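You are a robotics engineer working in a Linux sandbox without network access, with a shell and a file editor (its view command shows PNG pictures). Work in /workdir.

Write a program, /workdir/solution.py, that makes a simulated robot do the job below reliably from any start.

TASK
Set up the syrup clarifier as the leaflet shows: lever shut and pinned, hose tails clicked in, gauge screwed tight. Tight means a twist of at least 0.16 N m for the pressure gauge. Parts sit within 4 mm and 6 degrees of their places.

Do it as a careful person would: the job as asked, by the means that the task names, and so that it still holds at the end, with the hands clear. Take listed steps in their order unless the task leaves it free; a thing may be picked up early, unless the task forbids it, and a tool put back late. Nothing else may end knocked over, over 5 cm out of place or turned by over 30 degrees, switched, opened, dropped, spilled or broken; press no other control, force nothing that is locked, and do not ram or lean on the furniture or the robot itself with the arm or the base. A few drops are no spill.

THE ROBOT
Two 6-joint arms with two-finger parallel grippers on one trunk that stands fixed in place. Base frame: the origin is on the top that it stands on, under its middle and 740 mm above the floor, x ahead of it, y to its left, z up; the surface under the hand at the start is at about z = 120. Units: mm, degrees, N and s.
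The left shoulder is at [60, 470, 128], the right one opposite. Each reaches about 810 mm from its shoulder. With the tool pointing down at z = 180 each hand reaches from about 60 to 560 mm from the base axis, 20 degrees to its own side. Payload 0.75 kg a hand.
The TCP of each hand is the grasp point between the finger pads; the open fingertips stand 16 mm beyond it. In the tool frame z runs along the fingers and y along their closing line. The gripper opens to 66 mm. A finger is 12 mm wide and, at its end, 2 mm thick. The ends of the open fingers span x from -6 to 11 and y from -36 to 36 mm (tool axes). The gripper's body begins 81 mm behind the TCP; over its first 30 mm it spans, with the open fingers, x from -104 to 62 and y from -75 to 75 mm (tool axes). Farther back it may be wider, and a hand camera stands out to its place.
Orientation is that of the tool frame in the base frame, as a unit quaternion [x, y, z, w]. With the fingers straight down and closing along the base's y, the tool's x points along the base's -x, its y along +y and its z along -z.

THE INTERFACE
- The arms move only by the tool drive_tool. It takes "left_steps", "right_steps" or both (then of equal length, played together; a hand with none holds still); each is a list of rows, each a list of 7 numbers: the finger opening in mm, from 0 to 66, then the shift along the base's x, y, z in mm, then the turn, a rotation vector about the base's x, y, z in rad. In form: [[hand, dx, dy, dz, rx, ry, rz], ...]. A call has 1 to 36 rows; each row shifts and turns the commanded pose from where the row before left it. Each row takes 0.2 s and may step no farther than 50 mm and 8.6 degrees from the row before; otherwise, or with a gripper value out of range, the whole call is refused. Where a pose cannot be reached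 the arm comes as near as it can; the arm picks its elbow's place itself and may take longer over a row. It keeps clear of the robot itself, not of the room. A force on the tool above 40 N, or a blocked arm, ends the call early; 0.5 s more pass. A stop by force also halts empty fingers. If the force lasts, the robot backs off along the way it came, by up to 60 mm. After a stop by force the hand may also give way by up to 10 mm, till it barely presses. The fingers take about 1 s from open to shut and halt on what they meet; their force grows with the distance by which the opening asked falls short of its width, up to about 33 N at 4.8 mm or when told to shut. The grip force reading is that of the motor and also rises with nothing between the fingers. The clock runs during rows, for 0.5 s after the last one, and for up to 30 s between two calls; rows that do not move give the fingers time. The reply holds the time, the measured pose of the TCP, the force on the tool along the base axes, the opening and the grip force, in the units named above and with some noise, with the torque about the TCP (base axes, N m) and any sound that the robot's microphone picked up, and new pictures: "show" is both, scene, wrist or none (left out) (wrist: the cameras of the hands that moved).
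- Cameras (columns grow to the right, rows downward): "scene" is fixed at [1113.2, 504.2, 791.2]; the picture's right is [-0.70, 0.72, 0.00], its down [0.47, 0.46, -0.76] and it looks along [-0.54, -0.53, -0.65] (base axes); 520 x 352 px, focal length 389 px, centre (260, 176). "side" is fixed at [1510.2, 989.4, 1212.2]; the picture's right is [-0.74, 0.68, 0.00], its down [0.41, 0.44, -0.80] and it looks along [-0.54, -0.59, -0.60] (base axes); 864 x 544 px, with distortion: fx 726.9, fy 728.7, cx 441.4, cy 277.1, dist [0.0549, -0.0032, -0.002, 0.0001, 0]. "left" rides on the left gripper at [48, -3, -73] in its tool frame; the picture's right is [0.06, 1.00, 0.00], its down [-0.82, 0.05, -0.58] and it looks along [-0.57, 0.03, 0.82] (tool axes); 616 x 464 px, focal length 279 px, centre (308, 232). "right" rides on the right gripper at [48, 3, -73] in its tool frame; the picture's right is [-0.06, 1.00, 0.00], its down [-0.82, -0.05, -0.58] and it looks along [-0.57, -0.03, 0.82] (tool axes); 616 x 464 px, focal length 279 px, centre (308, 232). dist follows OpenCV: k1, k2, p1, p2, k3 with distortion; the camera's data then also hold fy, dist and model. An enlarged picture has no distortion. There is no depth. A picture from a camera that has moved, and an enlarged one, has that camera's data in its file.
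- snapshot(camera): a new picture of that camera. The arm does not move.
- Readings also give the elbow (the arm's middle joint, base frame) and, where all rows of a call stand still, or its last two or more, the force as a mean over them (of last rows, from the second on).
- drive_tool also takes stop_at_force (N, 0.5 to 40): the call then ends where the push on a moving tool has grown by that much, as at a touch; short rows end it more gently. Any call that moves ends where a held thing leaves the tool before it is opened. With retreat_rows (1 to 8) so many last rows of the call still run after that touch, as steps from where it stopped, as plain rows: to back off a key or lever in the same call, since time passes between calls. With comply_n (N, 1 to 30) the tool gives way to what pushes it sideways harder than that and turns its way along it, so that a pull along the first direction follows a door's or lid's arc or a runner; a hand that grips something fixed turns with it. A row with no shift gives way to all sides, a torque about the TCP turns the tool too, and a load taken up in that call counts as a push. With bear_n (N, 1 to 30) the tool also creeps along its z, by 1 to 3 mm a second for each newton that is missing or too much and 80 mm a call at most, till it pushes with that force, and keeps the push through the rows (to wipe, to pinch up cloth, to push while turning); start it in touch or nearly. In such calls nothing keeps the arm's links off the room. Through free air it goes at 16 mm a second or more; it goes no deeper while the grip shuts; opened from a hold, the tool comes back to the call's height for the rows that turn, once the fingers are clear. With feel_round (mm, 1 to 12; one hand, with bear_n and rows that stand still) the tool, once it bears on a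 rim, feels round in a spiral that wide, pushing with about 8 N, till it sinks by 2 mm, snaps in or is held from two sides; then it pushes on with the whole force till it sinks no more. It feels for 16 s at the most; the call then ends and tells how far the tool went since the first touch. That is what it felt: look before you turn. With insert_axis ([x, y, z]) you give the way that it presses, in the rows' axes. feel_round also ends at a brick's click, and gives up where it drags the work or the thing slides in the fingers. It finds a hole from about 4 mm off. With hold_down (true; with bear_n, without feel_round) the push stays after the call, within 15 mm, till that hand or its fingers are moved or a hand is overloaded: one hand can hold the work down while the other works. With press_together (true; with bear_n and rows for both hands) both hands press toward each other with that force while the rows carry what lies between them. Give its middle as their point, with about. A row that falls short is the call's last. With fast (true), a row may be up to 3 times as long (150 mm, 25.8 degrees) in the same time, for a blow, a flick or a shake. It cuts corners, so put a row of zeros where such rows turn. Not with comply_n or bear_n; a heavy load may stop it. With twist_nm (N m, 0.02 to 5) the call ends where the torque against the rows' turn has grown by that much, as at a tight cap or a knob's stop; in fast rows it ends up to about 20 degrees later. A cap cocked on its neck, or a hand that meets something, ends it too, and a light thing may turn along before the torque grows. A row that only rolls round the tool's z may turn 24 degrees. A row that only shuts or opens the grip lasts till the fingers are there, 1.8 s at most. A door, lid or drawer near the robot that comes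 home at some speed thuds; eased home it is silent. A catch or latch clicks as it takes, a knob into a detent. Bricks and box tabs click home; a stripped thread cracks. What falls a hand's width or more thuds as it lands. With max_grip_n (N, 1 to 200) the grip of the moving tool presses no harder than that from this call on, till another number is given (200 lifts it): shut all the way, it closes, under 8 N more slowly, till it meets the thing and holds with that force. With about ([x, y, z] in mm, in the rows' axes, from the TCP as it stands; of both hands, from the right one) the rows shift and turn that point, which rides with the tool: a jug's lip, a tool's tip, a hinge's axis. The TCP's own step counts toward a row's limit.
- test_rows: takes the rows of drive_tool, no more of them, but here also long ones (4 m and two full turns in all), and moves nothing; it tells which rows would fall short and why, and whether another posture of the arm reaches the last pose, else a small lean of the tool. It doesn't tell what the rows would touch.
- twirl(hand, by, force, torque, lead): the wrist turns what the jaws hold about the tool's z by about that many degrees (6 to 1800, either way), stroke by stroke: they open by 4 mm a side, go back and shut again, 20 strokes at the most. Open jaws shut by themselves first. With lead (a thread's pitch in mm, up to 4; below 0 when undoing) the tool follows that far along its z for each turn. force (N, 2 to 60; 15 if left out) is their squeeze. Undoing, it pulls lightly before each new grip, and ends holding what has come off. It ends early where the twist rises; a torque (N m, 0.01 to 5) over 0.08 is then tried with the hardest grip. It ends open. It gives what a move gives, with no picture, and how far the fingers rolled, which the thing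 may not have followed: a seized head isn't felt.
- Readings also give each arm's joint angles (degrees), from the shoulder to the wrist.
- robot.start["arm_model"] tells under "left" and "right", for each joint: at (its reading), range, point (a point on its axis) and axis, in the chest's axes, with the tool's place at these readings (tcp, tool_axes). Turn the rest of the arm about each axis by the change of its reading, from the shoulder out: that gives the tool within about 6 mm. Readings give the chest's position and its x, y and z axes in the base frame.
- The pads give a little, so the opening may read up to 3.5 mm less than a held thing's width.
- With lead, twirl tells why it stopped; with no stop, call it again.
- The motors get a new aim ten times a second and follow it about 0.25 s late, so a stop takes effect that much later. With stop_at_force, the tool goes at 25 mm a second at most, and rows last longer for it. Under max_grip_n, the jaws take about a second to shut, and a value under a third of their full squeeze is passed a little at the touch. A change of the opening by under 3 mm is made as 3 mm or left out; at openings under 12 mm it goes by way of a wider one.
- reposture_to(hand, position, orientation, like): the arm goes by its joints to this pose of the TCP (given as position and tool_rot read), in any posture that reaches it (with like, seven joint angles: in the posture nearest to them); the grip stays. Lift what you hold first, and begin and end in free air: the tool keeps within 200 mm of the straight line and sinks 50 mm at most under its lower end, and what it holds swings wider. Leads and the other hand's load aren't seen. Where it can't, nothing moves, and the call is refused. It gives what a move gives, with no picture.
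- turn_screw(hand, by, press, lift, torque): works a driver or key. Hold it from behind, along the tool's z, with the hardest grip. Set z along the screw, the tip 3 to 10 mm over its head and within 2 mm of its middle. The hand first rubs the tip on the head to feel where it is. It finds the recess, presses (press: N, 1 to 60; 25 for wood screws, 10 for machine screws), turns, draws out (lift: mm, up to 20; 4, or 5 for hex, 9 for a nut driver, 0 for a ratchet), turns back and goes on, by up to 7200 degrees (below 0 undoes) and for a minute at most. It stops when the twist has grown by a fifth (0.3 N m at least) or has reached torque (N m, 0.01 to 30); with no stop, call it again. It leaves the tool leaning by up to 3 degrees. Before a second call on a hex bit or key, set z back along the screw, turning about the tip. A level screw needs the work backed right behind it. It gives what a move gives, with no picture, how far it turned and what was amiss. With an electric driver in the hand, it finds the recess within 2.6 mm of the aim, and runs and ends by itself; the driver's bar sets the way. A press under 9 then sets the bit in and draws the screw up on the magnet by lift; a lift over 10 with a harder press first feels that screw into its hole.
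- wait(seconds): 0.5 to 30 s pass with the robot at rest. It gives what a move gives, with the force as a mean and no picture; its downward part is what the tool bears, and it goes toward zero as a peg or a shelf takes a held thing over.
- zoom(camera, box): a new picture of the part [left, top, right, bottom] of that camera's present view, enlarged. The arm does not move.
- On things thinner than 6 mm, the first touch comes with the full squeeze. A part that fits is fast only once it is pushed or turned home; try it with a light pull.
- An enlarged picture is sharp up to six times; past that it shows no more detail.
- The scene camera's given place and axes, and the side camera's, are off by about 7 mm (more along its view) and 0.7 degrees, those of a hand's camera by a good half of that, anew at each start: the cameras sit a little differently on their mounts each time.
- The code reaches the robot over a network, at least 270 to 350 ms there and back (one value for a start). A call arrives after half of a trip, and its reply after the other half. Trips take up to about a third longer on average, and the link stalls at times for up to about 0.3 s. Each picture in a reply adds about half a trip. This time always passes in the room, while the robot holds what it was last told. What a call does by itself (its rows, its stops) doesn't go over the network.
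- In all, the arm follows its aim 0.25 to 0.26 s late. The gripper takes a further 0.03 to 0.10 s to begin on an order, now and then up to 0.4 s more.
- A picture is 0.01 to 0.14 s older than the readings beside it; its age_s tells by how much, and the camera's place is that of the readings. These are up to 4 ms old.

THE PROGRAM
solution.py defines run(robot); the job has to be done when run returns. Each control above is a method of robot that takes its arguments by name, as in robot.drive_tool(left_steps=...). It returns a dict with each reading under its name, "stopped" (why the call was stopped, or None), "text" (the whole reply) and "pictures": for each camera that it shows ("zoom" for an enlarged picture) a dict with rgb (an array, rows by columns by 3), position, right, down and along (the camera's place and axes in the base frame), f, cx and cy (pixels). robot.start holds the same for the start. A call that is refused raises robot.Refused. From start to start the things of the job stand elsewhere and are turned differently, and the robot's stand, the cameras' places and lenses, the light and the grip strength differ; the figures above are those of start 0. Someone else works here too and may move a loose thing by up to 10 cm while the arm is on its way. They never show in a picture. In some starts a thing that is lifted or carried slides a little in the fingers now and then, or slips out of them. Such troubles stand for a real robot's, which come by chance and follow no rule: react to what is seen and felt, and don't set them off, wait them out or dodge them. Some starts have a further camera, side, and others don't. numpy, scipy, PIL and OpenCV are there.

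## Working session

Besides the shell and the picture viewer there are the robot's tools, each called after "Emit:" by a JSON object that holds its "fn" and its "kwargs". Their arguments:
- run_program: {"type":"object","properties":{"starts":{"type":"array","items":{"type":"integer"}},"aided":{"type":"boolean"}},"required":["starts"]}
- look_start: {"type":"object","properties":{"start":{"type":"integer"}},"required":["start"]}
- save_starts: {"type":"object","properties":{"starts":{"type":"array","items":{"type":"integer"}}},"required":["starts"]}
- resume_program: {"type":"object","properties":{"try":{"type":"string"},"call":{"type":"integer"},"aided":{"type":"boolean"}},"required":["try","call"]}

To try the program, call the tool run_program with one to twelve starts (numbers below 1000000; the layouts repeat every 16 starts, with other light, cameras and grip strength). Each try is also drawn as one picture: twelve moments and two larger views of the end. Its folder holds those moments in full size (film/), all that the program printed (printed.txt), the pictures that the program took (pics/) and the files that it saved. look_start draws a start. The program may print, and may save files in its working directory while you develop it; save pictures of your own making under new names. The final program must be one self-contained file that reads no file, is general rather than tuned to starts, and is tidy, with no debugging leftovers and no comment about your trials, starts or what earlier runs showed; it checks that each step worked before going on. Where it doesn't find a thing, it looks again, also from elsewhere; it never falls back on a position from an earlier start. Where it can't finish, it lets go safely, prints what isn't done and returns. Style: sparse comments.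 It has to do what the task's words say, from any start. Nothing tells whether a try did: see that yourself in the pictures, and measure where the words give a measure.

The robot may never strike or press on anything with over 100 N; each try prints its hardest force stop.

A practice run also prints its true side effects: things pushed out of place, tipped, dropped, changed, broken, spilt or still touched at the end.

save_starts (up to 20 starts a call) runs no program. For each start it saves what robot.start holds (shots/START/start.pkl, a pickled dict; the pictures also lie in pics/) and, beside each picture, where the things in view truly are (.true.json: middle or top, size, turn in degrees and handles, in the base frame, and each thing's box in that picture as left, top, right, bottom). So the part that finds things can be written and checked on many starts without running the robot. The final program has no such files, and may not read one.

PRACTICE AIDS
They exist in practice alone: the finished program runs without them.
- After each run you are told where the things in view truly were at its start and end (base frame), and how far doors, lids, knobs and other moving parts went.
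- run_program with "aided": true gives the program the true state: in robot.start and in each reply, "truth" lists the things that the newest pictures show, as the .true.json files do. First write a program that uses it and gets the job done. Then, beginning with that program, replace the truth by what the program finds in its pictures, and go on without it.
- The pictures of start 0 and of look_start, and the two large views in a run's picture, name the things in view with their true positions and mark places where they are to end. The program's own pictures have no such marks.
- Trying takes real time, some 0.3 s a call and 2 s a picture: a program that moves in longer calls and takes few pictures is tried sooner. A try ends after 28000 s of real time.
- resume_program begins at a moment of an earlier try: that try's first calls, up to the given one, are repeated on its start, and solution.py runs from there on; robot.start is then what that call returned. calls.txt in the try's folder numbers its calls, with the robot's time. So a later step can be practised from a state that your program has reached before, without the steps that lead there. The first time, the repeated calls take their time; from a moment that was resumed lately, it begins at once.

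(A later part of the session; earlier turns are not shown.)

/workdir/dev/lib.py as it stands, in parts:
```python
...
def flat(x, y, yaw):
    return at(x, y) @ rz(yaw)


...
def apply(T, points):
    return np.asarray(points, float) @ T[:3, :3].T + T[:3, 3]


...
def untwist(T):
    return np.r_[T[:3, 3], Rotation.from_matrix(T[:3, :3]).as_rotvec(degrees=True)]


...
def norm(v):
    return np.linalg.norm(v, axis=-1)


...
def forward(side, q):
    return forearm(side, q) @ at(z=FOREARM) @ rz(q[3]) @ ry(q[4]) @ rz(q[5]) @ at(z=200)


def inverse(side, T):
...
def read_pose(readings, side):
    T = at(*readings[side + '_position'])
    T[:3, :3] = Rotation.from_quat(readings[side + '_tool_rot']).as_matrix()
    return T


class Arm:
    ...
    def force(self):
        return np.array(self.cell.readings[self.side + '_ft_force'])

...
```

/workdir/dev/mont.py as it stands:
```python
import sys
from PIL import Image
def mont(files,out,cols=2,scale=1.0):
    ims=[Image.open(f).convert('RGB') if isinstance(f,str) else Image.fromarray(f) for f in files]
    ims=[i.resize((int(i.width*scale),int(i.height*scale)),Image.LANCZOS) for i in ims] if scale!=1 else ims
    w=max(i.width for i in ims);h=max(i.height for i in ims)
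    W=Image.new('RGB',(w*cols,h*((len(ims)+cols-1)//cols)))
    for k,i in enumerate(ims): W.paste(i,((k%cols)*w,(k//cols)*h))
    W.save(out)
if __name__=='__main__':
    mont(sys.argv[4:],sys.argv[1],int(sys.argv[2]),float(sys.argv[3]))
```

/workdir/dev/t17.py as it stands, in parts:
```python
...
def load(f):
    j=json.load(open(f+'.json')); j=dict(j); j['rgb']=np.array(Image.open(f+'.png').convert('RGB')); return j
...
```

```bash
cd /workdir; cat notes_starts.txt; ls start0/pics runs shots; ls runs/015_start9 runs/015_start9/film; cat runs/015_start9/printed.txt | tail -120; cat solution.py
```

```text
START 0 [327.4, 132.5, 266.3] [328.8, -715.8, 255.6] [0.0, -0.1, 128.0] [1.0, 0.0004, 0.0] [1113.2  504.2  791.2] 389.2 279.2 279.2 ['scene', 'right', 'left', 'side'] [60.0, 470.0, 0.0]
    0 {'name': 'drip pan', 'centre': [501.0, 220.0, 31.0], 'size': [67.0, 153.0, 40.0], 'yaw': 44.0, 'tilt': 0}
    0 {'name': 'end plate', 'centre': [560.0, -411.0, 80.0], 'size': [14.0, 140.0, 122.0], 'yaw': 90.0, 'tilt': 0}
    0 {'name': 'filter pad', 'centre': [560.0, -277.0, 80.0], 'size': [4.0, 140.0, 122.0], 'yaw': 90.0, 'tilt': 0}
    0 {'name': 'filter pad', 'centre': [560.0, -243.0, 80.0], 'size': [4.0, 140.0, 122.0], 'yaw': 90.0, 'tilt': 0}
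    0 {'name': 'filter pad', 'centre': [560.0, -210.0, 80.0], 'size': [4.0, 140.0, 122.0], 'yaw': 90.0, 'tilt': 0}
    0 {'name': 'filter pad', 'centre': [560.0, -176.0, 80.0], 'size': [4.0, 140.0, 122.0], 'yaw': 90.0, 'tilt': 0}
    0 {'name': 'hollow frame', 'centre': [560.0, -344.0, 80.0], 'size': [16.0, 140.0, 122.0], 'yaw': 90.0, 'tilt': 0}
    0 {'name': 'hollow frame', 'centre': [560.0, -310.0, 80.0], 'size': [16.0, 140.0, 122.0], 'yaw': 90.0, 'tilt': 0}
    0 {'name': 'hose tail', 'centre': [553.0, 345.0, 53.0], 'size': [19.0, 19.0, 46.0], 'yaw': 75.0, 'tilt': 0}
    0 {'name': 'hose tail', 'centre': [602.0, 332.0, 53.0], 'size': [19.0, 19.0, 46.0], 'yaw': 75.0, 'tilt': 0}
    0 {'name': 'lock pin', 'centre': [622.0, 363.0, 19.0], 'size': [16.0, 16.0, 42.0], 'yaw': -98.0, 'tilt': 90}
    0 {'name': 'pressure gauge', 'centre': [495.0, 361.0, 65.0], 'size': [42.0, 20.0, 63.0], 'yaw': 75.0, 'tilt': 0}
    0 {'name': 'ribbed plate', 'centre': [560.0, -377.0, 80.0], 'size': [10.0, 140.0, 122.0], 'yaw': 90.0, 'tilt': 0}
    0 {'name': 'syrup clarifier', 'centre': [540.0, 5.0, 71.0], 'size': [238.0, 175.0, 142.0], 'yaw': 90.0, 'tilt': 0}
START 1 [330.0, 125.2, 267.1] [265.0, -641.2, 284.5] [0.1, -0.0, 128.2] [1.0, 0.0004, 0.0] [ 773.1  815.6 1156.7] 476.9 279.2 279.2 ['scene', 'right', 'left', 'side'] [60.0, 470.0, 0.0]
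    1 {'name': 'cam lever', 'centre': [434.0, 48.0, 103.0], 'handles': [[381.0, 27.0, 160.0]], 'moves': 'turns', 'axis': [0.0, 0.0, -1.0], 'pivot': [456.0, 51.0, 135.0], 'now': 0.0, 'shut_open': [0.0, 120.0]}
    1 {'name': 'drip pan', 'centre': [537.0, 241.0, 31.0], 'size': [67.0, 153.0, 40.0], 'yaw': -79.0, 'tilt': 0}
    1 {'name': 'end plate', 'centre': [521.0, -392.0, 80.0], 'size': [14.0, 140.0, 122.0], 'yaw': 86.0, 'tilt': 0}
    1 {'name': 'filter pad', 'centre': [530.0, -258.0, 80.0], 'size': [4.0, 140.0, 122.0], 'yaw': 86.0, 'tilt': 0}
    1 {'name': 'filter pad', 'centre': [532.0, -225.0, 80.0], 'size': [4.0, 140.0, 122.0], 'yaw': 86.0, 'tilt': 0}
    1 {'name': 'filter pad', 'centre': [534.0, -191.0, 80.0], 'size': [4.0, 140.0, 122.0], 'yaw': 86.0, 'tilt': 0}
    1 {'name': 'filter pad', 'centre': [536.0, -158.0, 80.0], 'size': [4.0, 140.0, 122.0], 'yaw': 86.0, 'tilt': 0}
    1 {'name': 'hollow frame', 'centre': [525.0, -325.0, 80.0], 'size': [16.0, 140.0, 122.0], 'yaw': 86.0, 'tilt': 0}
    1 {'name': 'hollow frame', 'centre': [527.0, -292.0, 80.0], 'size': [16.0, 140.0, 122.0], 'yaw': 86.0, 'tilt': 0}
    1 {'name': 'hose tail', 'centre': [546.0, 347.0, 53.0], 'size': [19.0, 19.0, 46.0], 'yaw': 92.0, 'tilt': 0}
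    1 {'name': 'hose tail', 'centre': [596.0, 349.0, 53.0], 'size': [19.0, 19.0, 46.0], 'yaw': 92.0, 'tilt': 0}
    1 {'name': 'lock pin', 'centre': [682.0, 353.0, 12.0], 'size': [16.0, 16.0, 42.0], 'yaw': 33.0, 'tilt': 102}
    1 {'name': 'pressure gauge', 'centre': [486.0, 345.0, 65.0], 'size': [42.0, 20.0, 63.0], 'yaw': 92.0, 'tilt': 0}
    1 {'name': 'ribbed plate', 'centre': [523.0, -359.0, 80.0], 'size': [10.0, 140.0, 122.0], 'yaw': 86.0, 'tilt': 0}
    1 {'name': 'syrup clarifier', 'centre': [536.0, 46.0, 71.0], 'size': [238.0, 175.0, 142.0], 'yaw': 168.0, 'tilt': 0}
START 2 [320.1, 148.4, 267.3] [330.1, -123.5, 267.0] [0.1, -0.1, 127.9] [1.0, 0.0004, 0.0] [ 839.3 -507.1  870.3] 401.4 279.2 279.2 ['scene', 'right', 'left', 'side'] [60.0, 470.0, 0.0]
    2 {'name': 'clarifier leaflet', 'centre': [225.0, -56.0, 133.0], 'size': [420.0, 193.0, 265.0], 'yaw': 93.0, 'tilt': 0}
    2 {'name': 'clarifier plate rack', 'centre': [480.0, -287.0, 48.0], 'size': [300.0, 160.0, 96.0], 'yaw': 98.0, 'tilt': 0}
    2 {'name': 'drip pan', 'centre': [459.0, 250.0, 31.0], 'size': [67.0, 153.0, 40.0], 'yaw': -81.0, 'tilt': 0}
    2 {'name': 'end plate', 'centre': [496.0, -402.0, 80.0], 'size': [14.0, 140.0, 122.0], 'yaw': 98.0, 'tilt': 0}
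    2 {'name': 'filter pad', 'centre': [464.0, -169.0, 80.0], 'size': [4.0, 140.0, 122.0], 'yaw': 98.0, 'tilt': 0}
    2 {'name': 'filter pad', 'centre': [468.0, -203.0, 80.0], 'size': [4.0, 140.0, 122.0], 'yaw': 98.0, 'tilt': 0}
    2 {'name': 'filter pad', 'centre': [473.0, -236.0, 80.0], 'size': [4.0, 140.0, 122.0], 'yaw': 98.0, 'tilt': 0}
    2 {'name': 'filter pad', 'centre': [478.0, -269.0, 80.0], 'size': [4.0, 140.0, 122.0], 'yaw': 98.0, 'tilt': 0}
    2 {'name': 'hollow frame', 'centre': [482.0, -302.0, 80.0], 'size': [16.0, 140.0, 122.0], 'yaw': 98.0, 'tilt': 0}
    2 {'name': 'hollow frame', 'centre': [487.0, -335.0, 80.0], 'size': [16.0, 140.0, 122.0], 'yaw': 98.0, 'tilt': 0}
    2 {'name': 'hose tail', 'centre': [469.0, 334.0, 53.0], 'size': [19.0, 19.0, 46.0], 'yaw': 86.0, 'tilt': 0}
    2 {'name': 'hose tail', 'centre': [519.0, 331.0, 53.0], 'size': [19.0, 19.0, 46.0], 'yaw': 86.0, 'tilt': 0}
    2 {'name': 'lock pin', 'centre': [591.0, 286.0, 14.0], 'size': [16.0, 16.0, 42.0], 'yaw': 81.0, 'tilt': 111}
    2 {'name': 'pressure gauge', 'centre': [409.0, 339.0, 65.0], 'size': [42.0, 20.0, 63.0], 'yaw': 86.0, 'tilt': 0}
    2 {'name': 'ribbed plate', 'centre': [492.0, -368.0, 80.0], 'size': [10.0, 140.0, 122.0], 'yaw': 98.0, 'tilt': 0}
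    2 {'name': 'syrup clarifier', 'centre': [497.0, 32.0, 71.0], 'size': [238.0, 175.0, 142.0], 'yaw': -19.0, 'tilt': 0}
START 3 [364.3, 669.4, 255.8] [279.4, -760.2, 258.1] [0.1, -0.2, 128.0] [1.0, 0.0, 0.0] [1351.9  314.4 1088.9] 383.4 279.2 279.2 ['scene', 'right', 'left', 'side'] [60.0, 470.0, 0.0]
    3 {'name': 'drip pan', 'centre': [650.0, 107.0, 31.0], 'size': [67.0, 153.0, 40.0], 'yaw': 69.0, 'tilt': 8}
    3 {'name': 'end plate', 'centre': [560.0, -511.0, 80.0], 'size': [14.0, 140.0, 122.0], 'yaw': 90.0, 'tilt': 0}
    3 {'name': 'filter pad', 'centre': [560.0, -377.0, 80.0], 'size': [4.0, 140.0, 122.0], 'yaw': 90.0, 'tilt': 0}
    3 {'name': 'filter pad', 'centre': [560.0, -344.0, 80.0], 'size': [4.0, 140.0, 122.0], 'yaw': 90.0, 'tilt': 0}
    3 {'name': 'filter pad', 'centre': [560.0, -310.0, 80.0], 'size': [4.0, 140.0, 122.0], 'yaw': 90.0, 'tilt': 0}
    3 {'name': 'filter pad', 'centre': [560.0, -277.0, 80.0], 'size': [4.0, 140.0, 122.0], 'yaw': 90.0, 'tilt': 0}
    3 {'name': 'hollow frame', 'centre': [560.0, -444.0, 80.0], 'size': [16.0, 140.0, 122.0], 'yaw': 90.0, 'tilt': 0}
    3 {'name': 'hollow frame', 'centre': [560.0, -411.0, 80.0], 'size': [16.0, 140.0, 122.0], 'yaw': 90.0, 'tilt': 0}
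    3 {'name': 'hose tail', 'centre': [532.0, 253.0, 53.0], 'size': [19.0, 19.0, 46.0], 'yaw': 85.0, 'tilt': 0}
    3 {'name': 'hose tail', 'centre': [582.0, 248.0, 53.0], 'size': [19.0, 19.0, 46.0], 'yaw': 85.0, 'tilt': 0}
    3 {'name': 'lock pin', 'centre': [525.0, 139.0, 19.0], 'size': [16.0, 16.0, 42.0], 'yaw': 118.0, 'tilt': 90}
    3 {'name': 'pressure gauge', 'centre': [473.0, 258.0, 65.0], 'size': [42.0, 20.0, 63.0], 'yaw': 85.0, 'tilt': 0}
    3 {'name': 'ribbed plate', 'centre': [560.0, -478.0, 80.0], 'size': [10.0, 140.0, 122.0], 'yaw': 90.0, 'tilt': 0}
    3 {'name': 'syrup clarifier', 'centre': [540.0, -102.0, 71.0], 'size': [238.0, 175.0, 142.0], 'yaw': 85.0, 'tilt': 0}
START 4 [347.5, 692.6, 259.7] [301.5, -742.3, 258.4] [-0.1, -0.1, 127.9] [1.0, 0.0004, 0.0] [1306.4 1069.5 1026.7] 483.6 279.2 279.2 ['scene', 'right', 'left', 'side'] [60.0, 470.0, 0.0]
    4 {'name': 'drip pan', 'centre': [506.0, 162.0, 31.0], 'size': [67.0, 153.0, 40.0], 'yaw': -123.0, 'tilt': 0}
    4 {'name': 'end plate', 'centre': [563.0, -466.0, 80.0], 'size': [14.0, 140.0, 122.0], 'yaw': 96.0, 'tilt': 0}
    4 {'name': 'filter pad', 'centre': [539.0, -233.0, 80.0], 'size': [4.0, 140.0, 122.0], 'yaw': 96.0, 'tilt': 0}
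    4 {'name': 'filter pad', 'centre': [542.0, -266.0, 80.0], 'size': [4.0, 140.0, 122.0], 'yaw': 96.0, 'tilt': 0}
    4 {'name': 'filter pad', 'centre': [546.0, -299.0, 80.0], 'size': [4.0, 140.0, 122.0], 'yaw': 96.0, 'tilt': 0}
    4 {'name': 'filter pad', 'centre': [549.0, -333.0, 80.0], 'size': [4.0, 140.0, 122.0], 'yaw': 96.0, 'tilt': 0}
    4 {'name': 'hollow frame', 'centre': [553.0, -366.0, 80.0], 'size': [16.0, 140.0, 122.0], 'yaw': 96.0, 'tilt': 0}
    4 {'name': 'hollow frame', 'centre': [556.0, -399.0, 80.0], 'size': [16.0, 140.0, 122.0], 'yaw': 96.0, 'tilt': 0}
    4 {'name': 'hose tail', 'centre': [545.0, 295.0, 53.0], 'size': [19.0, 19.0, 46.0], 'yaw': 90.0, 'tilt': 0}
    4 {'name': 'hose tail', 'centre': [595.0, 295.0, 53.0], 'size': [19.0, 19.0, 46.0], 'yaw': 90.0, 'tilt': 0}
    4 {'name': 'lock pin', 'centre': [637.0, 345.0, 21.0], 'size': [16.0, 16.0, 42.0], 'yaw': -139.0, 'tilt': 0}
    4 {'name': 'pressure gauge', 'centre': [485.0, 295.0, 65.0], 'size': [42.0, 20.0, 63.0], 'yaw': 90.0, 'tilt': 0}
    4 {'name': 'ribbed plate', 'centre': [559.0, -433.0, 80.0], 'size': [10.0, 140.0, 122.0], 'yaw': 96.0, 'tilt': 0}
    4 {'name': 'syrup clarifier', 'centre': [513.0, -52.0, 71.0], 'size': [238.0, 175.0, 142.0], 'yaw': 94.0, 'tilt': 0}
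START 5 [260.0, 125.9, 295.2] [332.6, -117.0, 265.6] [-0.1, 0.0, 128.1] [1.0, 0.0, 0.0] [1175.1  904.3 1437.1] 483.6 279.2 279.2 ['scene', 'right', 'left', 'side'] [60.0, 470.0, 0.0]
    5 {'name': 'cam lever', 'centre': [450.0, 104.0, 103.0], 'handles': [[418.0, 152.0, 160.0]], 'moves': 'turns', 'axis': [0.0, 0.0, -1.0], 'pivot': [456.0, 83.0, 135.0], 'now': 0.0, 'shut_open': [0.0, 120.0]}
    5 {'name': 'clarifier leaflet', 'centre': [199.0, 18.0, 133.0], 'size': [420.0, 193.0, 265.0], 'yaw': 89.0, 'tilt': 0}
    5 {'name': 'drip pan', 'centre': [559.0, 229.0, 30.0], 'size': [67.0, 153.0, 40.0], 'yaw': 72.0, 'tilt': 7}
    5 {'name': 'end plate', 'centre': [491.0, -415.0, 80.0], 'size': [14.0, 140.0, 122.0], 'yaw': 87.0, 'tilt': 0}
    5 {'name': 'filter pad', 'centre': [498.0, -281.0, 80.0], 'size': [4.0, 140.0, 122.0], 'yaw': 87.0, 'tilt': 0}
    5 {'name': 'filter pad', 'centre': [500.0, -247.0, 80.0], 'size': [4.0, 140.0, 122.0], 'yaw': 87.0, 'tilt': 0}
    5 {'name': 'filter pad', 'centre': [502.0, -214.0, 80.0], 'size': [4.0, 140.0, 122.0], 'yaw': 87.0, 'tilt': 0}
    5 {'name': 'filter pad', 'centre': [504.0, -181.0, 80.0], 'size': [4.0, 140.0, 122.0], 'yaw': 87.0, 'tilt': 0}
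    5 {'name': 'hollow frame', 'centre': [495.0, -348.0, 80.0], 'size': [16.0, 140.0, 122.0], 'yaw': 87.0, 'tilt': 0}
    5 {'name': 'hollow frame', 'centre': [497.0, -314.0, 80.0], 'size': [16.0, 140.0, 122.0], 'yaw': 87.0, 'tilt': 0}
    5 {'name': 'hose tail', 'centre': [431.0, 376.0, 53.0], 'size': [19.0, 19.0, 46.0], 'yaw': 87.0, 'tilt': 0}
    5 {'name': 'hose tail', 'centre': [481.0, 374.0, 53.0], 'size': [19.0, 19.0, 46.0], 'yaw': 87.0, 'tilt': 0}
    5 {'name': 'lock pin', 'centre': [386.0, 269.0, 19.0], 'size': [16.0, 16.0, 42.0], 'yaw': 163.0, 'tilt': 90}
    5 {'name': 'pressure gauge', 'centre': [372.0, 379.0, 65.0], 'size': [42.0, 20.0, 63.0], 'yaw': 87.0, 'tilt': 0}
    5 {'name': 'ribbed plate', 'centre': [493.0, -381.0, 80.0], 'size': [10.0, 140.0, 122.0], 'yaw': 87.0, 'tilt': 0}
    5 {'name': 'syrup clarifier', 'centre': [468.0, 3.0, 71.0], 'size': [238.0, 175.0, 142.0], 'yaw': 89.0, 'tilt': 0}
START 6 [321.8, 144.8, 267.3] [327.1, -131.4, 267.2] [-0.1, 0.1, 128.1] [1.0, 0.0004, 0.0] [ 977.2  499.6 1206.8] 483.6 279.2 279.2 ['scene', 'right', 'left', 'side'] [60.0, 470.0, 0.0]
    6 {'name': 'cam lever', 'centre': [475.0, 123.0, 103.0], 'handles': [[463.0, 179.0, 160.0]], 'moves': 'turns', 'axis': [0.0, 0.0, -1.0], 'pivot': [474.0, 101.0, 135.0], 'now': 0.0, 'shut_open': [0.0, 120.0]}
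    6 {'name': 'clarifier leaflet', 'centre': [192.0, 3.0, 133.0], 'size': [420.0, 193.0, 265.0], 'yaw': 83.0, 'tilt': 0}
    6 {'name': 'drip pan', 'centre': [451.0, 277.0, 31.0], 'size': [67.0, 153.0, 40.0], 'yaw': -89.0, 'tilt': 0}
    6 {'name': 'end plate', 'centre': [499.0, -416.0, 80.0], 'size': [14.0, 140.0, 122.0], 'yaw': 91.0, 'tilt': 0}
    6 {'name': 'filter pad', 'centre': [496.0, -215.0, 80.0], 'size': [4.0, 140.0, 122.0], 'yaw': 91.0, 'tilt': 0}
    6 {'name': 'filter pad', 'centre': [496.0, -181.0, 80.0], 'size': [4.0, 140.0, 122.0], 'yaw': 91.0, 'tilt': 0}
    6 {'name': 'filter pad', 'centre': [497.0, -282.0, 80.0], 'size': [4.0, 140.0, 122.0], 'yaw': 91.0, 'tilt': 0}
    6 {'name': 'filter pad', 'centre': [497.0, -248.0, 80.0], 'size': [4.0, 140.0, 122.0], 'yaw': 91.0, 'tilt': 0}
    6 {'name': 'hollow frame', 'centre': [498.0, -349.0, 80.0], 'size': [16.0, 140.0, 122.0], 'yaw': 91.0, 'tilt': 0}
    6 {'name': 'hollow frame', 'centre': [498.0, -315.0, 80.0], 'size': [16.0, 140.0, 122.0], 'yaw': 91.0, 'tilt': 0}
    6 {'name': 'hose tail', 'centre': [495.0, 345.0, 53.0], 'size': [19.0, 19.0, 46.0], 'yaw': 90.0, 'tilt': 0}
    6 {'name': 'hose tail', 'centre': [545.0, 345.0, 53.0], 'size': [19.0, 19.0, 46.0], 'yaw': 90.0, 'tilt': 0}
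    6 {'name': 'lock pin', 'centre': [545.0, 190.0, 21.0], 'size': [16.0, 16.0, 42.0], 'yaw': -4.0, 'tilt': 0}
    6 {'name': 'pressure gauge', 'centre': [435.0, 345.0, 65.0], 'size': [42.0, 20.0, 63.0], 'yaw': 90.0, 'tilt': 0}
    6 {'name': 'ribbed plate', 'centre': [499.0, -382.0, 80.0], 'size': [10.0, 140.0, 122.0], 'yaw': 91.0, 'tilt': 0}
    6 {'name': 'syrup clarifier', 'centre': [455.0, 23.0, 71.0], 'size': [238.0, 175.0, 142.0], 'yaw': 68.0, 'tilt': 0}
START 7 [341.7, 88.2, 265.9] [305.0, -739.5, 257.8] [0.1, 0.1, 127.9] [1.0, 0.0004, 0.0] [1415.3  629.7  945.4] 483.6 279.2 279.2 ['scene', 'right', 'left', 'side'] [60.0, 470.0, 0.0]
    7 {'name': 'drip pan', 'centre': [539.0, 157.0, 29.0], 'size': [67.0, 153.0, 40.0], 'yaw': -88.0, 'tilt': 17}
    7 {'name': 'end plate', 'centre': [539.0, -465.0, 80.0], 'size': [14.0, 140.0, 122.0], 'yaw': 86.0, 'tilt': 0}
    7 {'name': 'filter pad', 'centre': [550.0, -331.0, 80.0], 'size': [4.0, 140.0, 122.0], 'yaw': 86.0, 'tilt': 0}
    7 {'name': 'filter pad', 'centre': [552.0, -298.0, 80.0], 'size': [4.0, 140.0, 122.0], 'yaw': 86.0, 'tilt': 0}
    7 {'name': 'filter pad', 'centre': [555.0, -265.0, 80.0], 'size': [4.0, 140.0, 122.0], 'yaw': 86.0, 'tilt': 0}
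    7 {'name': 'filter pad', 'centre': [557.0, -231.0, 80.0], 'size': [4.0, 140.0, 122.0], 'yaw': 86.0, 'tilt': 0}
    7 {'name': 'hollow frame', 'centre': [544.0, -398.0, 80.0], 'size': [16.0, 140.0, 122.0], 'yaw': 86.0, 'tilt': 0}
    7 {'name': 'hollow frame', 'centre': [547.0, -365.0, 80.0], 'size': [16.0, 140.0, 122.0], 'yaw': 86.0, 'tilt': 0}
    7 {'name': 'hose tail', 'centre': [491.0, 310.0, 53.0], 'size': [19.0, 19.0, 46.0], 'yaw': 92.0, 'tilt': 0}
    7 {'name': 'hose tail', 'centre': [541.0, 312.0, 53.0], 'size': [19.0, 19.0, 46.0], 'yaw': 92.0, 'tilt': 0}
< truncated lines 124-176 >
...{'name': 'filter pad', 'centre': [538.0, -288.0, 80.0], 'size': [4.0, 140.0, 122.0], 'yaw': 86.0, 'tilt': 0}
    11 {'name': 'filter pad', 'centre': [540.0, -254.0, 80.0], 'size': [4.0, 140.0, 122.0], 'yaw': 86.0, 'tilt': 0}
    11 {'name': 'filter pad', 'centre': [543.0, -221.0, 80.0], 'size': [4.0, 140.0, 122.0], 'yaw': 86.0, 'tilt': 0}
    11 {'name': 'filter pad', 'centre': [545.0, -187.0, 80.0], 'size': [4.0, 140.0, 122.0], 'yaw': 86.0, 'tilt': 0}
    11 {'name': 'hollow frame', 'centre': [532.0, -354.0, 80.0], 'size': [16.0, 140.0, 122.0], 'yaw': 86.0, 'tilt': 0}
    11 {'name': 'hollow frame', 'centre': [535.0, -321.0, 80.0], 'size': [16.0, 140.0, 122.0], 'yaw': 86.0, 'tilt': 0}
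    11 {'name': 'hose tail', 'centre': [543.0, 334.0, 53.0], 'size': [19.0, 19.0, 46.0], 'yaw': 86.0, 'tilt': 0}
    11 {'name': 'hose tail', 'centre': [592.0, 331.0, 53.0], 'size': [19.0, 19.0, 46.0], 'yaw': 86.0, 'tilt': 0}
    11 {'name': 'lock pin', 'centre': [445.0, 342.0, 21.0], 'size': [16.0, 16.0, 42.0], 'yaw': -86.0, 'tilt': 0}
    11 {'name': 'pressure gauge', 'centre': [483.0, 339.0, 65.0], 'size': [42.0, 20.0, 63.0], 'yaw': 86.0, 'tilt': 0}
    11 {'name': 'ribbed plate', 'centre': [530.0, -388.0, 80.0], 'size': [10.0, 140.0, 122.0], 'yaw': 86.0, 'tilt': 0}
    11 {'name': 'syrup clarifier', 'centre': [518.0, -18.0, 71.0], 'size': [238.0, 175.0, 142.0], 'yaw': -172.0, 'tilt': 0}
START 12 [321.2, 146.2, 266.4] [340.7, -701.6, 257.3] [0.2, -0.1, 128.1] [1.0, 0.0, 0.0] [1208.   397.4  823.1] 459.8 279.2 279.2 ['scene', 'right', 'left', 'side'] [60.0, 470.0, 0.0]
    12 {'name': 'drip pan', 'centre': [514.0, 300.0, 31.0], 'size': [67.0, 153.0, 40.0], 'yaw': 87.0, 'tilt': 0}
    12 {'name': 'end plate', 'centre': [551.0, -415.0, 80.0], 'size': [14.0, 140.0, 122.0], 'yaw': 94.0, 'tilt': 0}
    12 {'name': 'filter pad', 'centre': [534.0, -181.0, 80.0], 'size': [4.0, 140.0, 122.0], 'yaw': 94.0, 'tilt': 0}
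    12 {'name': 'filter pad', 'centre': [537.0, -214.0, 80.0], 'size': [4.0, 140.0, 122.0], 'yaw': 94.0, 'tilt': 0}
    12 {'name': 'filter pad', 'centre': [539.0, -248.0, 80.0], 'size': [4.0, 140.0, 122.0], 'yaw': 94.0, 'tilt': 0}
    12 {'name': 'filter pad', 'centre': [541.0, -281.0, 80.0], 'size': [4.0, 140.0, 122.0], 'yaw': 94.0, 'tilt': 0}
    12 {'name': 'hollow frame', 'centre': [544.0, -315.0, 80.0], 'size': [16.0, 140.0, 122.0], 'yaw': 94.0, 'tilt': 0}
    12 {'name': 'hollow frame', 'centre': [546.0, -348.0, 80.0], 'size': [16.0, 140.0, 122.0], 'yaw': 94.0, 'tilt': 0}
    12 {'name': 'hose tail', 'centre': [503.0, 396.0, 53.0], 'size': [19.0, 19.0, 46.0], 'yaw': 87.0, 'tilt': 0}
    12 {'name': 'hose tail', 'centre': [553.0, 393.0, 53.0], 'size': [19.0, 19.0, 46.0], 'yaw': 87.0, 'tilt': 0}
    12 {'name': 'lock pin', 'centre': [595.0, 235.0, 21.0], 'size': [16.0, 16.0, 42.0], 'yaw': -143.0, 'tilt': 0}
    12 {'name': 'pressure gauge', 'centre': [444.0, 399.0, 65.0], 'size': [42.0, 20.0, 63.0], 'yaw': 87.0, 'tilt': 0}
    12 {'name': 'ribbed plate', 'centre': [549.0, -381.0, 80.0], 'size': [10.0, 140.0, 122.0], 'yaw': 94.0, 'tilt': 0}
    12 {'name': 'syrup clarifier', 'centre': [527.0, 21.0, 71.0], 'size': [238.0, 175.0, 142.0], 'yaw': 76.0, 'tilt': 0}
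START 13 [322.6, 143.6, 266.2] [346.9, -694.0, 254.4] [-0.1, -0.0, 127.9] [1.0, 0.0004, 0.0] [1468.3  700.6  882.1] 483.6 279.2 279.2 ['scene', 'right', 'left', 'side'] [60.0, 470.0, 0.0]
    13 {'name': 'drip pan', 'centre': [604.0, 236.0, 29.0], 'size': [67.0, 153.0, 40.0], 'yaw': -96.0, 'tilt': 11}
    13 {'name': 'end plate', 'centre': [511.0, -364.0, 80.0], 'size': [14.0, 140.0, 122.0], 'yaw': 86.0, 'tilt': 0}
    13 {'name': 'filter pad', 'centre': [521.0, -231.0, 80.0], 'size': [4.0, 140.0, 122.0], 'yaw': 86.0, 'tilt': 0}
    13 {'name': 'filter pad', 'centre': [523.0, -197.0, 80.0], 'size': [4.0, 140.0, 122.0], 'yaw': 86.0, 'tilt': 0}
    13 {'name': 'filter pad', 'centre': [525.0, -164.0, 80.0], 'size': [4.0, 140.0, 122.0], 'yaw': 86.0, 'tilt': 0}
    13 {'name': 'filter pad', 'centre': [528.0, -131.0, 80.0], 'size': [4.0, 140.0, 122.0], 'yaw': 86.0, 'tilt': 0}
    13 {'name': 'hollow frame', 'centre': [516.0, -298.0, 80.0], 'size': [16.0, 140.0, 122.0], 'yaw': 86.0, 'tilt': 0}
    13 {'name': 'hollow frame', 'centre': [518.0, -264.0, 80.0], 'size': [16.0, 140.0, 122.0], 'yaw': 86.0, 'tilt': 0}
    13 {'name': 'hose tail', 'centre': [507.0, 388.0, 53.0], 'size': [19.0, 19.0, 46.0], 'yaw': 94.0, 'tilt': 0}
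    13 {'name': 'hose tail', 'centre': [557.0, 392.0, 53.0], 'size': [19.0, 19.0, 46.0], 'yaw': 94.0, 'tilt': 0}
    13 {'name': 'lock pin', 'centre': [645.0, 345.0, 8.0], 'size': [16.0, 16.0, 42.0], 'yaw': 170.0, 'tilt': 90}
    13 {'name': 'pressure gauge', 'centre': [447.0, 383.0, 65.0], 'size': [42.0, 20.0, 63.0], 'yaw': 94.0, 'tilt': 0}
    13 {'name': 'ribbed plate', 'centre': [514.0, -331.0, 80.0], 'size': [10.0, 140.0, 122.0], 'yaw': 86.0, 'tilt': 0}
    13 {'name': 'syrup clarifier', 'centre': [541.0, 54.0, 71.0], 'size': [238.0, 175.0, 142.0], 'yaw': 93.0, 'tilt': 0}
START 14 [340.1, 93.2, 266.4] [315.8, -729.2, 259.0] [0.0, 0.1, 127.9] [1.0, 0.0, 0.0] [1109.6  876.2  885.2] 483.6 279.2 279.2 ['scene', 'right', 'left', 'side'] [60.0, 470.0, 0.0]
    14 {'name': 'drip pan', 'centre': [505.0, 250.0, 31.0], 'size': [67.0, 153.0, 40.0], 'yaw': 86.0, 'tilt': 0}
    14 {'name': 'end plate', 'centre': [510.0, -461.0, 80.0], 'size': [14.0, 140.0, 122.0], 'yaw': 90.0, 'tilt': 0}
    14 {'name': 'filter pad', 'centre': [510.0, -327.0, 80.0], 'size': [4.0, 140.0, 122.0], 'yaw': 90.0, 'tilt': 0}
    14 {'name': 'filter pad', 'centre': [510.0, -294.0, 80.0], 'size': [4.0, 140.0, 122.0], 'yaw': 90.0, 'tilt': 0}
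    14 {'name': 'filter pad', 'centre': [510.0, -260.0, 80.0], 'size': [4.0, 140.0, 122.0], 'yaw': 90.0, 'tilt': 0}
    14 {'name': 'filter pad', 'centre': [510.0, -227.0, 80.0], 'size': [4.0, 140.0, 122.0], 'yaw': 90.0, 'tilt': 0}
    14 {'name': 'hollow frame', 'centre': [510.0, -394.0, 80.0], 'size': [16.0, 140.0, 122.0], 'yaw': 90.0, 'tilt': 0}
    14 {'name': 'hollow frame', 'centre': [510.0, -361.0, 80.0], 'size': [16.0, 140.0, 122.0], 'yaw': 90.0, 'tilt': 0}
    14 {'name': 'hose tail', 'centre': [495.0, 346.0, 53.0], 'size': [19.0, 19.0, 46.0], 'yaw': 86.0, 'tilt': 0}
    14 {'name': 'hose tail', 'centre': [545.0, 342.0, 53.0], 'size': [19.0, 19.0, 46.0], 'yaw': 86.0, 'tilt': 0}
    14 {'name': 'lock pin', 'centre': [449.0, 199.0, 21.0], 'size': [16.0, 16.0, 42.0], 'yaw': -105.0, 'tilt': 0}
    14 {'name': 'pressure gauge', 'centre': [435.0, 350.0, 65.0], 'size': [42.0, 20.0, 63.0], 'yaw': 86.0, 'tilt': 0}
    14 {'name': 'ribbed plate', 'centre': [510.0, -428.0, 80.0], 'size': [10.0, 140.0, 122.0], 'yaw': 90.0, 'tilt': 0}
    14 {'name': 'syrup clarifier', 'centre': [461.0, -36.0, 71.0], 'size': [238.0, 175.0, 142.0], 'yaw': 103.0, 'tilt': 0}
START 15 [279.3, 72.1, 266.6] [306.6, -737.7, 257.1] [0.1, -0.1, 128.0] [1.0, 0.0004, 0.0] [ 952.9  342.7 1033.7] 323.7 279.2 279.2 ['scene', 'right', 'left', 'side'] [60.0, 470.0, 0.0]
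    15 {'name': 'drip pan', 'centre': [645.0, 151.0, 30.0], 'size': [67.0, 153.0, 40.0], 'yaw': -85.0, 'tilt': 19}
    15 {'name': 'end plate', 'centre': [547.0, -461.0, 80.0], 'size': [14.0, 140.0, 122.0], 'yaw': 93.0, 'tilt': 0}
    15 {'name': 'filter pad', 'centre': [536.0, -227.0, 80.0], 'size': [4.0, 140.0, 122.0], 'yaw': 93.0, 'tilt': 0}
    15 {'name': 'filter pad', 'centre': [537.0, -260.0, 80.0], 'size': [4.0, 140.0, 122.0], 'yaw': 93.0, 'tilt': 0}
    15 {'name': 'filter pad', 'centre': [539.0, -294.0, 80.0], 'size': [4.0, 140.0, 122.0], 'yaw': 93.0, 'tilt': 0}
    15 {'name': 'filter pad', 'centre': [540.0, -327.0, 80.0], 'size': [4.0, 140.0, 122.0], 'yaw': 93.0, 'tilt': 0}
    15 {'name': 'hollow frame', 'centre': [542.0, -361.0, 80.0], 'size': [16.0, 140.0, 122.0], 'yaw': 93.0, 'tilt': 0}
    15 {'name': 'hollow frame', 'centre': [544.0, -394.0, 80.0], 'size': [16.0, 140.0, 122.0], 'yaw': 93.0, 'tilt': 0}
    15 {'name': 'hose tail', 'centre': [506.0, 293.0, 53.0], 'size': [19.0, 19.0, 46.0], 'yaw': 95.0, 'tilt': 0}
    15 {'name': 'hose tail', 'centre': [556.0, 297.0, 53.0], 'size': [19.0, 19.0, 46.0], 'yaw': 95.0, 'tilt': 0}
    15 {'name': 'lock pin', 'centre': [502.0, 323.0, 19.0], 'size': [16.0, 16.0, 42.0], 'yaw': 114.0, 'tilt': 90}
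    15 {'name': 'pressure gauge', 'centre': [446.0, 288.0, 65.0], 'size': [42.0, 20.0, 63.0], 'yaw': 95.0, 'tilt': 0}
    15 {'name': 'ribbed plate', 'centre': [545.0, -428.0, 80.0], 'size': [10.0, 140.0, 122.0], 'yaw': 93.0, 'tilt': 0}
    15 {'name': 'syrup clarifier', 'centre': [557.0, -43.0, 71.0], 'size': [238.0, 175.0, 142.0], 'yaw': 24.0, 'tilt': 0}
runs:
002_start3
003_start3
004_start3
005_start0
006_start0
007_start0
008_start0
009_start0
010_start0
011_start0
011_start5
011_start8
012_start5
013_start9
014_start9
015_start9

shots:
0
1
10
11
12
13
14
15
2
3
4
5
6
7
8
9

start0/pics:
000_left.json
000_left.png
000_right.json
000_right.png
000_scene.json
000_scene.png
000_side.json
000_side.png
runs/015_start9:
calls.txt
ck_plates.pkl
end.png
end_7a.png
film
film.png
frame_4a.png
frame_5a.png
log.pkl
pad_0a.png
pad_1a.png
pad_2a.png
pad_3a.png
pics
printed.txt
ribbed_6a.png
solution.py

runs/015_start9/film:
00_322s.png
01_343s.png
02_363s.png
03_383s.png
04_404s.png
05_425s.png
06_450s.png
07_475s.png
08_501s.png
09_527s.png
10_557s.png
11_573s.png
grip pad 3 0.11 0.15 50.0
observe rack right False 0.79 [-0.51  0.48 -0.28 -0.05 -0.   -0.07]
take pad 3 2.7 4 [-0.74  1.36  0.34 -0.16 -0.03  0.19]
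observe press left False 0.89 [-1.18 -0.58 -0.84 -0.15 -0.11  0.18]
refit pad 3 0.85 [ 0.05 -0.28  2.79 -0.12 -0.12 -0.03]
  plate [-1.91  1.06 -0.39  0.12 -0.4  -0.22] [-3.4 -6.3 -0.1] None
  plate [-3.08 -0.99  0.62 -0.06 -0.39 -0.85] [0.6 0.4 1.9] None
  plate [ 1.33  0.73 -1.36  0.39 -0.31 -0.2 ] [ 3.6  7.5 -1.4] None
  plate [ 1.61  0.11  3.76 -0.28 -0.25  0.2 ] [1.5 1.8 5. ] None
hung pad 3 2 2
grip frame 4 0.21 0.4 40.0
observe rack right False 0.75 [ 0.18  0.09 -0.12 -0.16 -0.04  0.01]
take frame 4 15.1 16 [-0.83  0.14  1.04 -0.22  0.1  -0.15]
observe press left False 0.87 [-0.33 -0.08 -0.84 -0.15 -0.15  0.02]
refit frame 4 0.95 [-0.24 -0.7   1.92 -0.04  0.26 -0.02]
  plate [-1.64  1.69 -1.6   0.48  0.16 -0.55] [-3.3 -5.5 -2.6] None
  plate [-3.24 -0.54  0.19  0.18 -0.12 -0.71] [-0.1  0.7  1.5] None
  plate [-1.24  0.72 -2.36  0.38  0.48 -0.34] [ 4.7  7.1 -1.1] None
  plate [-0.06 -0.38  2.89 -0.31  0.13  0.05] [0.  3.1 6.9] None
hung frame 4 25 12
grip pad 2 0.0 0.2 55.0
observe rack right False 0.77 [-0.96  0.35 -0.42 -0.01  0.11 -0.04]
take pad 2 2.7 4 [-0.22 -0.78 -0.24 -0.01  0.21  0.36]
observe press left False 0.87 [-0.65 -0.13 -0.28 -0.04  0.02  0.02]
refit pad 2 0.86 [ 0.12 -0.7   2.14 -0.   -0.3   0.04]
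  plate [-0.68  1.27 -0.69  0.5  -0.05 -0.32] [-4.3 -5.4 -1.1] None
  plate [-1.61  0.17  0.87  0.19 -0.18 -0.46] [0.1 0.3 2. ] None
  plate [ 1.4   0.92 -1.44  0.07 -0.17 -0.26] [ 2.8  7.  -0.5] None
  plate [ 1.28  0.09  3.75 -0.37 -0.3  -0.16] [-1.8 -0.4  5. ] None
hung pad 2 22 22
grip ribbed 6 0.59 0.05 40.0
observe rack right False 0.72 [ 0.87 -0.2   0.08 -0.11  0.   -0.04]
take ribbed 6 9.2 10 [-0.03 -0.21 -0.23  0.15 -0.07  0.16]
observe press left False 0.87 [-0.12 -0.07 -0.66 -0.13 -0.1  -0.01]
refit ribbed 6 0.92 [-0.24 -1.07  1.84 -0.09  0.15  0.17]
  plate [ 0.14  0.55 -2.3   0.43  0.04 -0.11] [-3.2 -7.  -3.2] None
  plate [-1.51 -0.39  0.02  0.47  0.06 -0.29] [ 0.8 -0.2  2.3] None
  plate [ 1.42  0.91 -0.45  0.02 -0.21  0.12] [ 2.7  6.5 -1.5] None
  plate [ 1.36  0.77  5.13 -0.11 -0.33  0.04] [-0.6  0.2  4.2] None
hung ribbed 6 29 29
grip pad 1 0.05 0.25 60.0
observe rack right False 0.78 [-1.02  0.39 -0.07  0.06  0.18  0.05]
take pad 1 2.7 4 [ 0.23  0.27 -0.64 -0.    0.16  0.23]
observe press left False 0.87 [ 0.12  0.04 -0.4  -0.11 -0.09 -0.01]
refit pad 1 0.83 [-0.02 -0.47  0.81  0.23  0.01 -0.02]
  plate [-0.75  0.38 -0.22  0.25 -0.3  -0.41] [-2.6 -5.6 -2. ] None
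  plate [-0.94 -0.62  0.6   0.25 -0.43 -0.7 ] [-0.2 -0.2  2.1] None
  plate [ 1.    0.15 -3.78  0.25 -0.08 -0.11] [ 2.6  7.8 -2.3] None
  plate [ 0.82 -0.42  1.88 -0.03 -0.24 -0.26] [0.7 1.1 3.8] None
hung pad 1 56 36
grip frame 5 0.65 0.25 60.0
observe rack right False 0.79 [ 0.78 -0.17 -0.36 -0.07  0.01 -0.08]
take frame 5 15.1 16 [ 0.26  1.5  -0.37  0.07  0.18  0.44]
observe press left False 0.88 [-0.19 -0.07 -0.46 -0.06 -0.05  0.04]
refit frame 5 0.91 [-0.52 -1.    2.62  0.15  0.36  0.24]
  plate [-0.37  0.73 -1.42  0.55  0.13 -0.45] [-3.3 -7.1 -2.2] None
  plate [ 0.23 -1.98 14.21 -1.19  0.46  0.24] [-2.9 -0.6 11.6] None
  plate [ 0.26 -2.05 14.17 -1.34  0.55  0.35] [-2.1  0.4 10.9] None
  plate [ 1.38 -2.06 19.74 -1.79  0.37  0.36] [-2.2 -0.9 14.8] None
hung frame 5 65.35 46
grip pad 0 0.13 0.25 60.0
observe rack right False 0.68 [-1.21 -0.46 -0.35 -0.22  0.12  0.08]
take pad 0 2.7 4 [-0.45  0.74  0.73 -0.12  0.09  0.01]
observe press left False 0.87 [-0.71 -0.09 -0.63 -0.11  0.02 -0.03]
refit pad 0 0.83 [-0.17 -0.17  1.38  0.16  0.04  0.11]
  plate [ 6.48  4.41 13.19 -0.93 -0.99  0.7 ] [-4.3 -4.7  4.7] None
   call 205 drive_tool {} stopped in row 11 (right hand): the force on the tool passed its limit at 42 N (the readings are from after the stop); the commanded pose is now the measured one
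  plate [14.42 -1.72 95.97 -8.41 -1.22  3.01] [-0.7 -1.3  0. ] stopped in row 11 (right hand): the force on the tool passed its limit at 42 N (the readings are from after the stop); the commanded pose is now the measured one
   call 206 drive_tool {} stopped in row 13 (right hand): the force on the tool passed its limit at 41 N (the readings are from after the stop); the commanded pose is now the measured one
  plate [15.71 -0.24 95.17 -8.33 -6.39  1.48] [-0.1 -0.4  1.4] stopped in row 13 (right hand): the force on the tool passed its limit at 41 N (the readings are from after the stop); the commanded pose is now the measured one
  plate [12.05 -0.14 99.67 -8.46 -6.54  1.17] [-5.7 -5.2 37.5] None
hung pad 0 56.0 56
grip end 7 0.74 0.4 40.0
observe rack right False 0.68 [ 1.42 -0.04  0.29 -0.1   0.06 -0.14]
take end 7 13.8 14 [-0.07  0.3  -0.06  0.18 -0.09 -0.18]
observe press left False 0.78 [-0.08  0.12 -0.06 -0.02 -0.02 -0.02]
refit end 7 0.91 [-0.47 -0.48  2.47 -0.22  0.24  0.14]
  plate [-1.68  1.58  7.41  0.03 -0.29 -0.12] [-3.5 -7.3 -6.1] None
  plate [ 0.12 -0.44 15.36 -1.1  -0.42  0.07] [-1.   2.4  6.2] None
  plate [ 0.42 -0.54 15.28 -1.12 -0.52  0.1 ] [0.6 3.3 6.8] None
  plate [ 1.42 -0.65 20.75 -1.55 -0.63  0.29] [-1.6  2.  10.2] None
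hung end 7 75.35 65
CHECKPOINT plates call 225 t 572.4
import sys; sys.path.insert(0,'/workdir/dev')
from harness import *
def run(robot):
    c=begin(robot,'/workdir/runs/013_start9/ck_press.pkl')
    try:
        stack_plates(c); c.park(c.right); save(c,'plates')
        v=c.picture('left',apply(c.frame('press'),(40,0,120)),110); shot('end',v,c.things())
    finally: finish(c)
```

View /workdir/start0/pics/000_side.png

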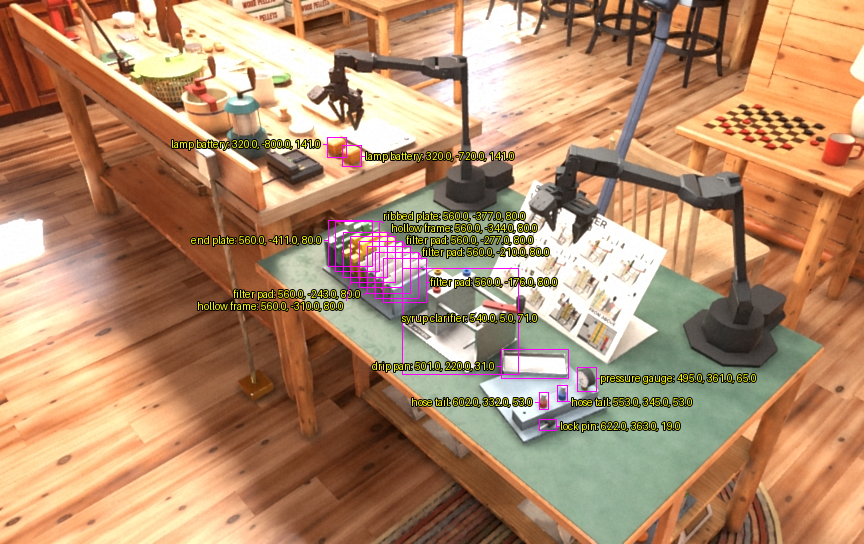

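```bash
cd /workdir; ls runs/015_start9/pics | head -50; ls runs/013_start9 runs/012_start5; ls *.png 2>/dev/null | head -50
```

```text
145_zoom.json
145_zoom.png
148_right.json
148_right.png
155_left.json
155_left.png
163_right.json
163_right.png
170_left.json
170_left.png
179_right.json
179_right.png
184_left.json
184_left.png
193_right.json
193_right.png
199_left.json
199_left.png
207_right.json
207_right.png
213_left.json
213_left.png
222_right.json
222_right.png
227_left.json
227_left.png
236_right.json
236_right.png
242_left.json
242_left.png
251_right.json
251_right.png
258_left.json
258_left.png
267_zoom.json
267_zoom.png
runs/012_start5:
calls.txt
ck_survey.pkl
film
film.png
log.pkl
pics
printed.txt
solution.py
views.pkl

runs/013_start9:
calls.txt
ck_press.pkl
ck_survey.pkl
film
film.png
log.pkl
pics
printed.txt
solution.py
```

View /workdir/runs/015_start9/film.png

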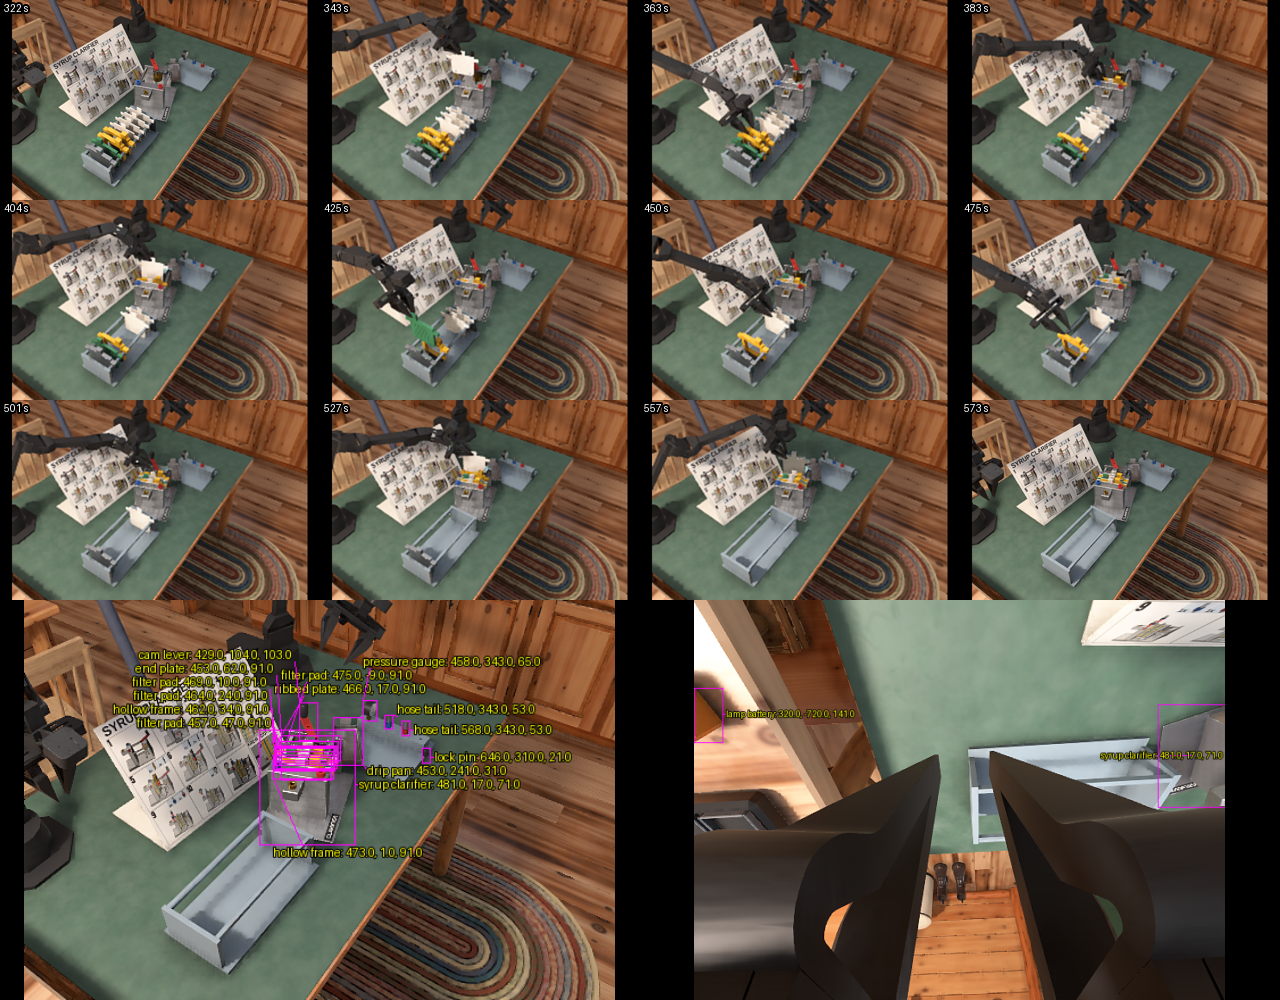

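```bash
cd /workdir; cat > dev/t21.py <<'EOF'
from truth import *
def jac(side,q):
    T=forward(side,q); J=[]
    for e in np.eye(6)*0.01:
        U=forward(side,q+e); J.append(np.r_[(U[:3,3]-T[:3,3])/1000,np.radians(untwist(U@inv(T))[3:])]/np.radians(0.01))
    return np.array(J).T
rows=[]
for r in ('013_start9','015_start9','012_start5'):
    for e in pickle.load(open(f'/workdir/runs/{r}/log.pkl','rb')):
        if e['name']!='drive_tool' or e['r'].get('stopped'): continue
        for h in e['sides']:
            R=e['r']; q=inverse(h,read_pose(R,h)); qc=inverse(h,e[h]['cmd'])
            W=np.r_[R[h+'_ft_force'],R[h+'_moment']]
            out=norm((apply(forward(h,q),(0,0,-110))-SHOULDERS[h])[:2])/600
            rows.append(np.r_[qc-q,-jac(h,q).T@W,out,e[h]['play']])
A=np.array(rows); print(A.shape)
import matplotlib; matplotlib.use('Agg'); import matplotlib.pyplot as plt
f,ax=plt.subplots(2,3,figsize=(13,7))
for j in range(6):
    X=np.c_[A[:,6+j],A[:,12],np.ones(len(A))]; c=np.linalg.lstsq(X,A[:,j],rcond=None)[0]
    print(j,'deg/Nm',c,'K',57.3/c[0],'res',np.std(A[:,j]-X@c),'range',A[:,6+j].min(),A[:,6+j].max())
    ax.flat[j].plot(A[:,6+j],A[:,j],'.'); ax.flat[j].set_title(f'q{j+1} lag vs torque')
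plt.savefig('/tmp/k.png',dpi=70)
EOF
cd dev; python3 t21.py
```

```text
(334, 19)Traceback (most recent call last):
  File "/workdir/dev/t21.py", line 17, in <module>
    import matplotlib; matplotlib.use('Agg'); import matplotlib.pyplot as plt
    ^^^^^^^^^^^^^^^^^
ModuleNotFoundError: No module named 'matplotlib'
```

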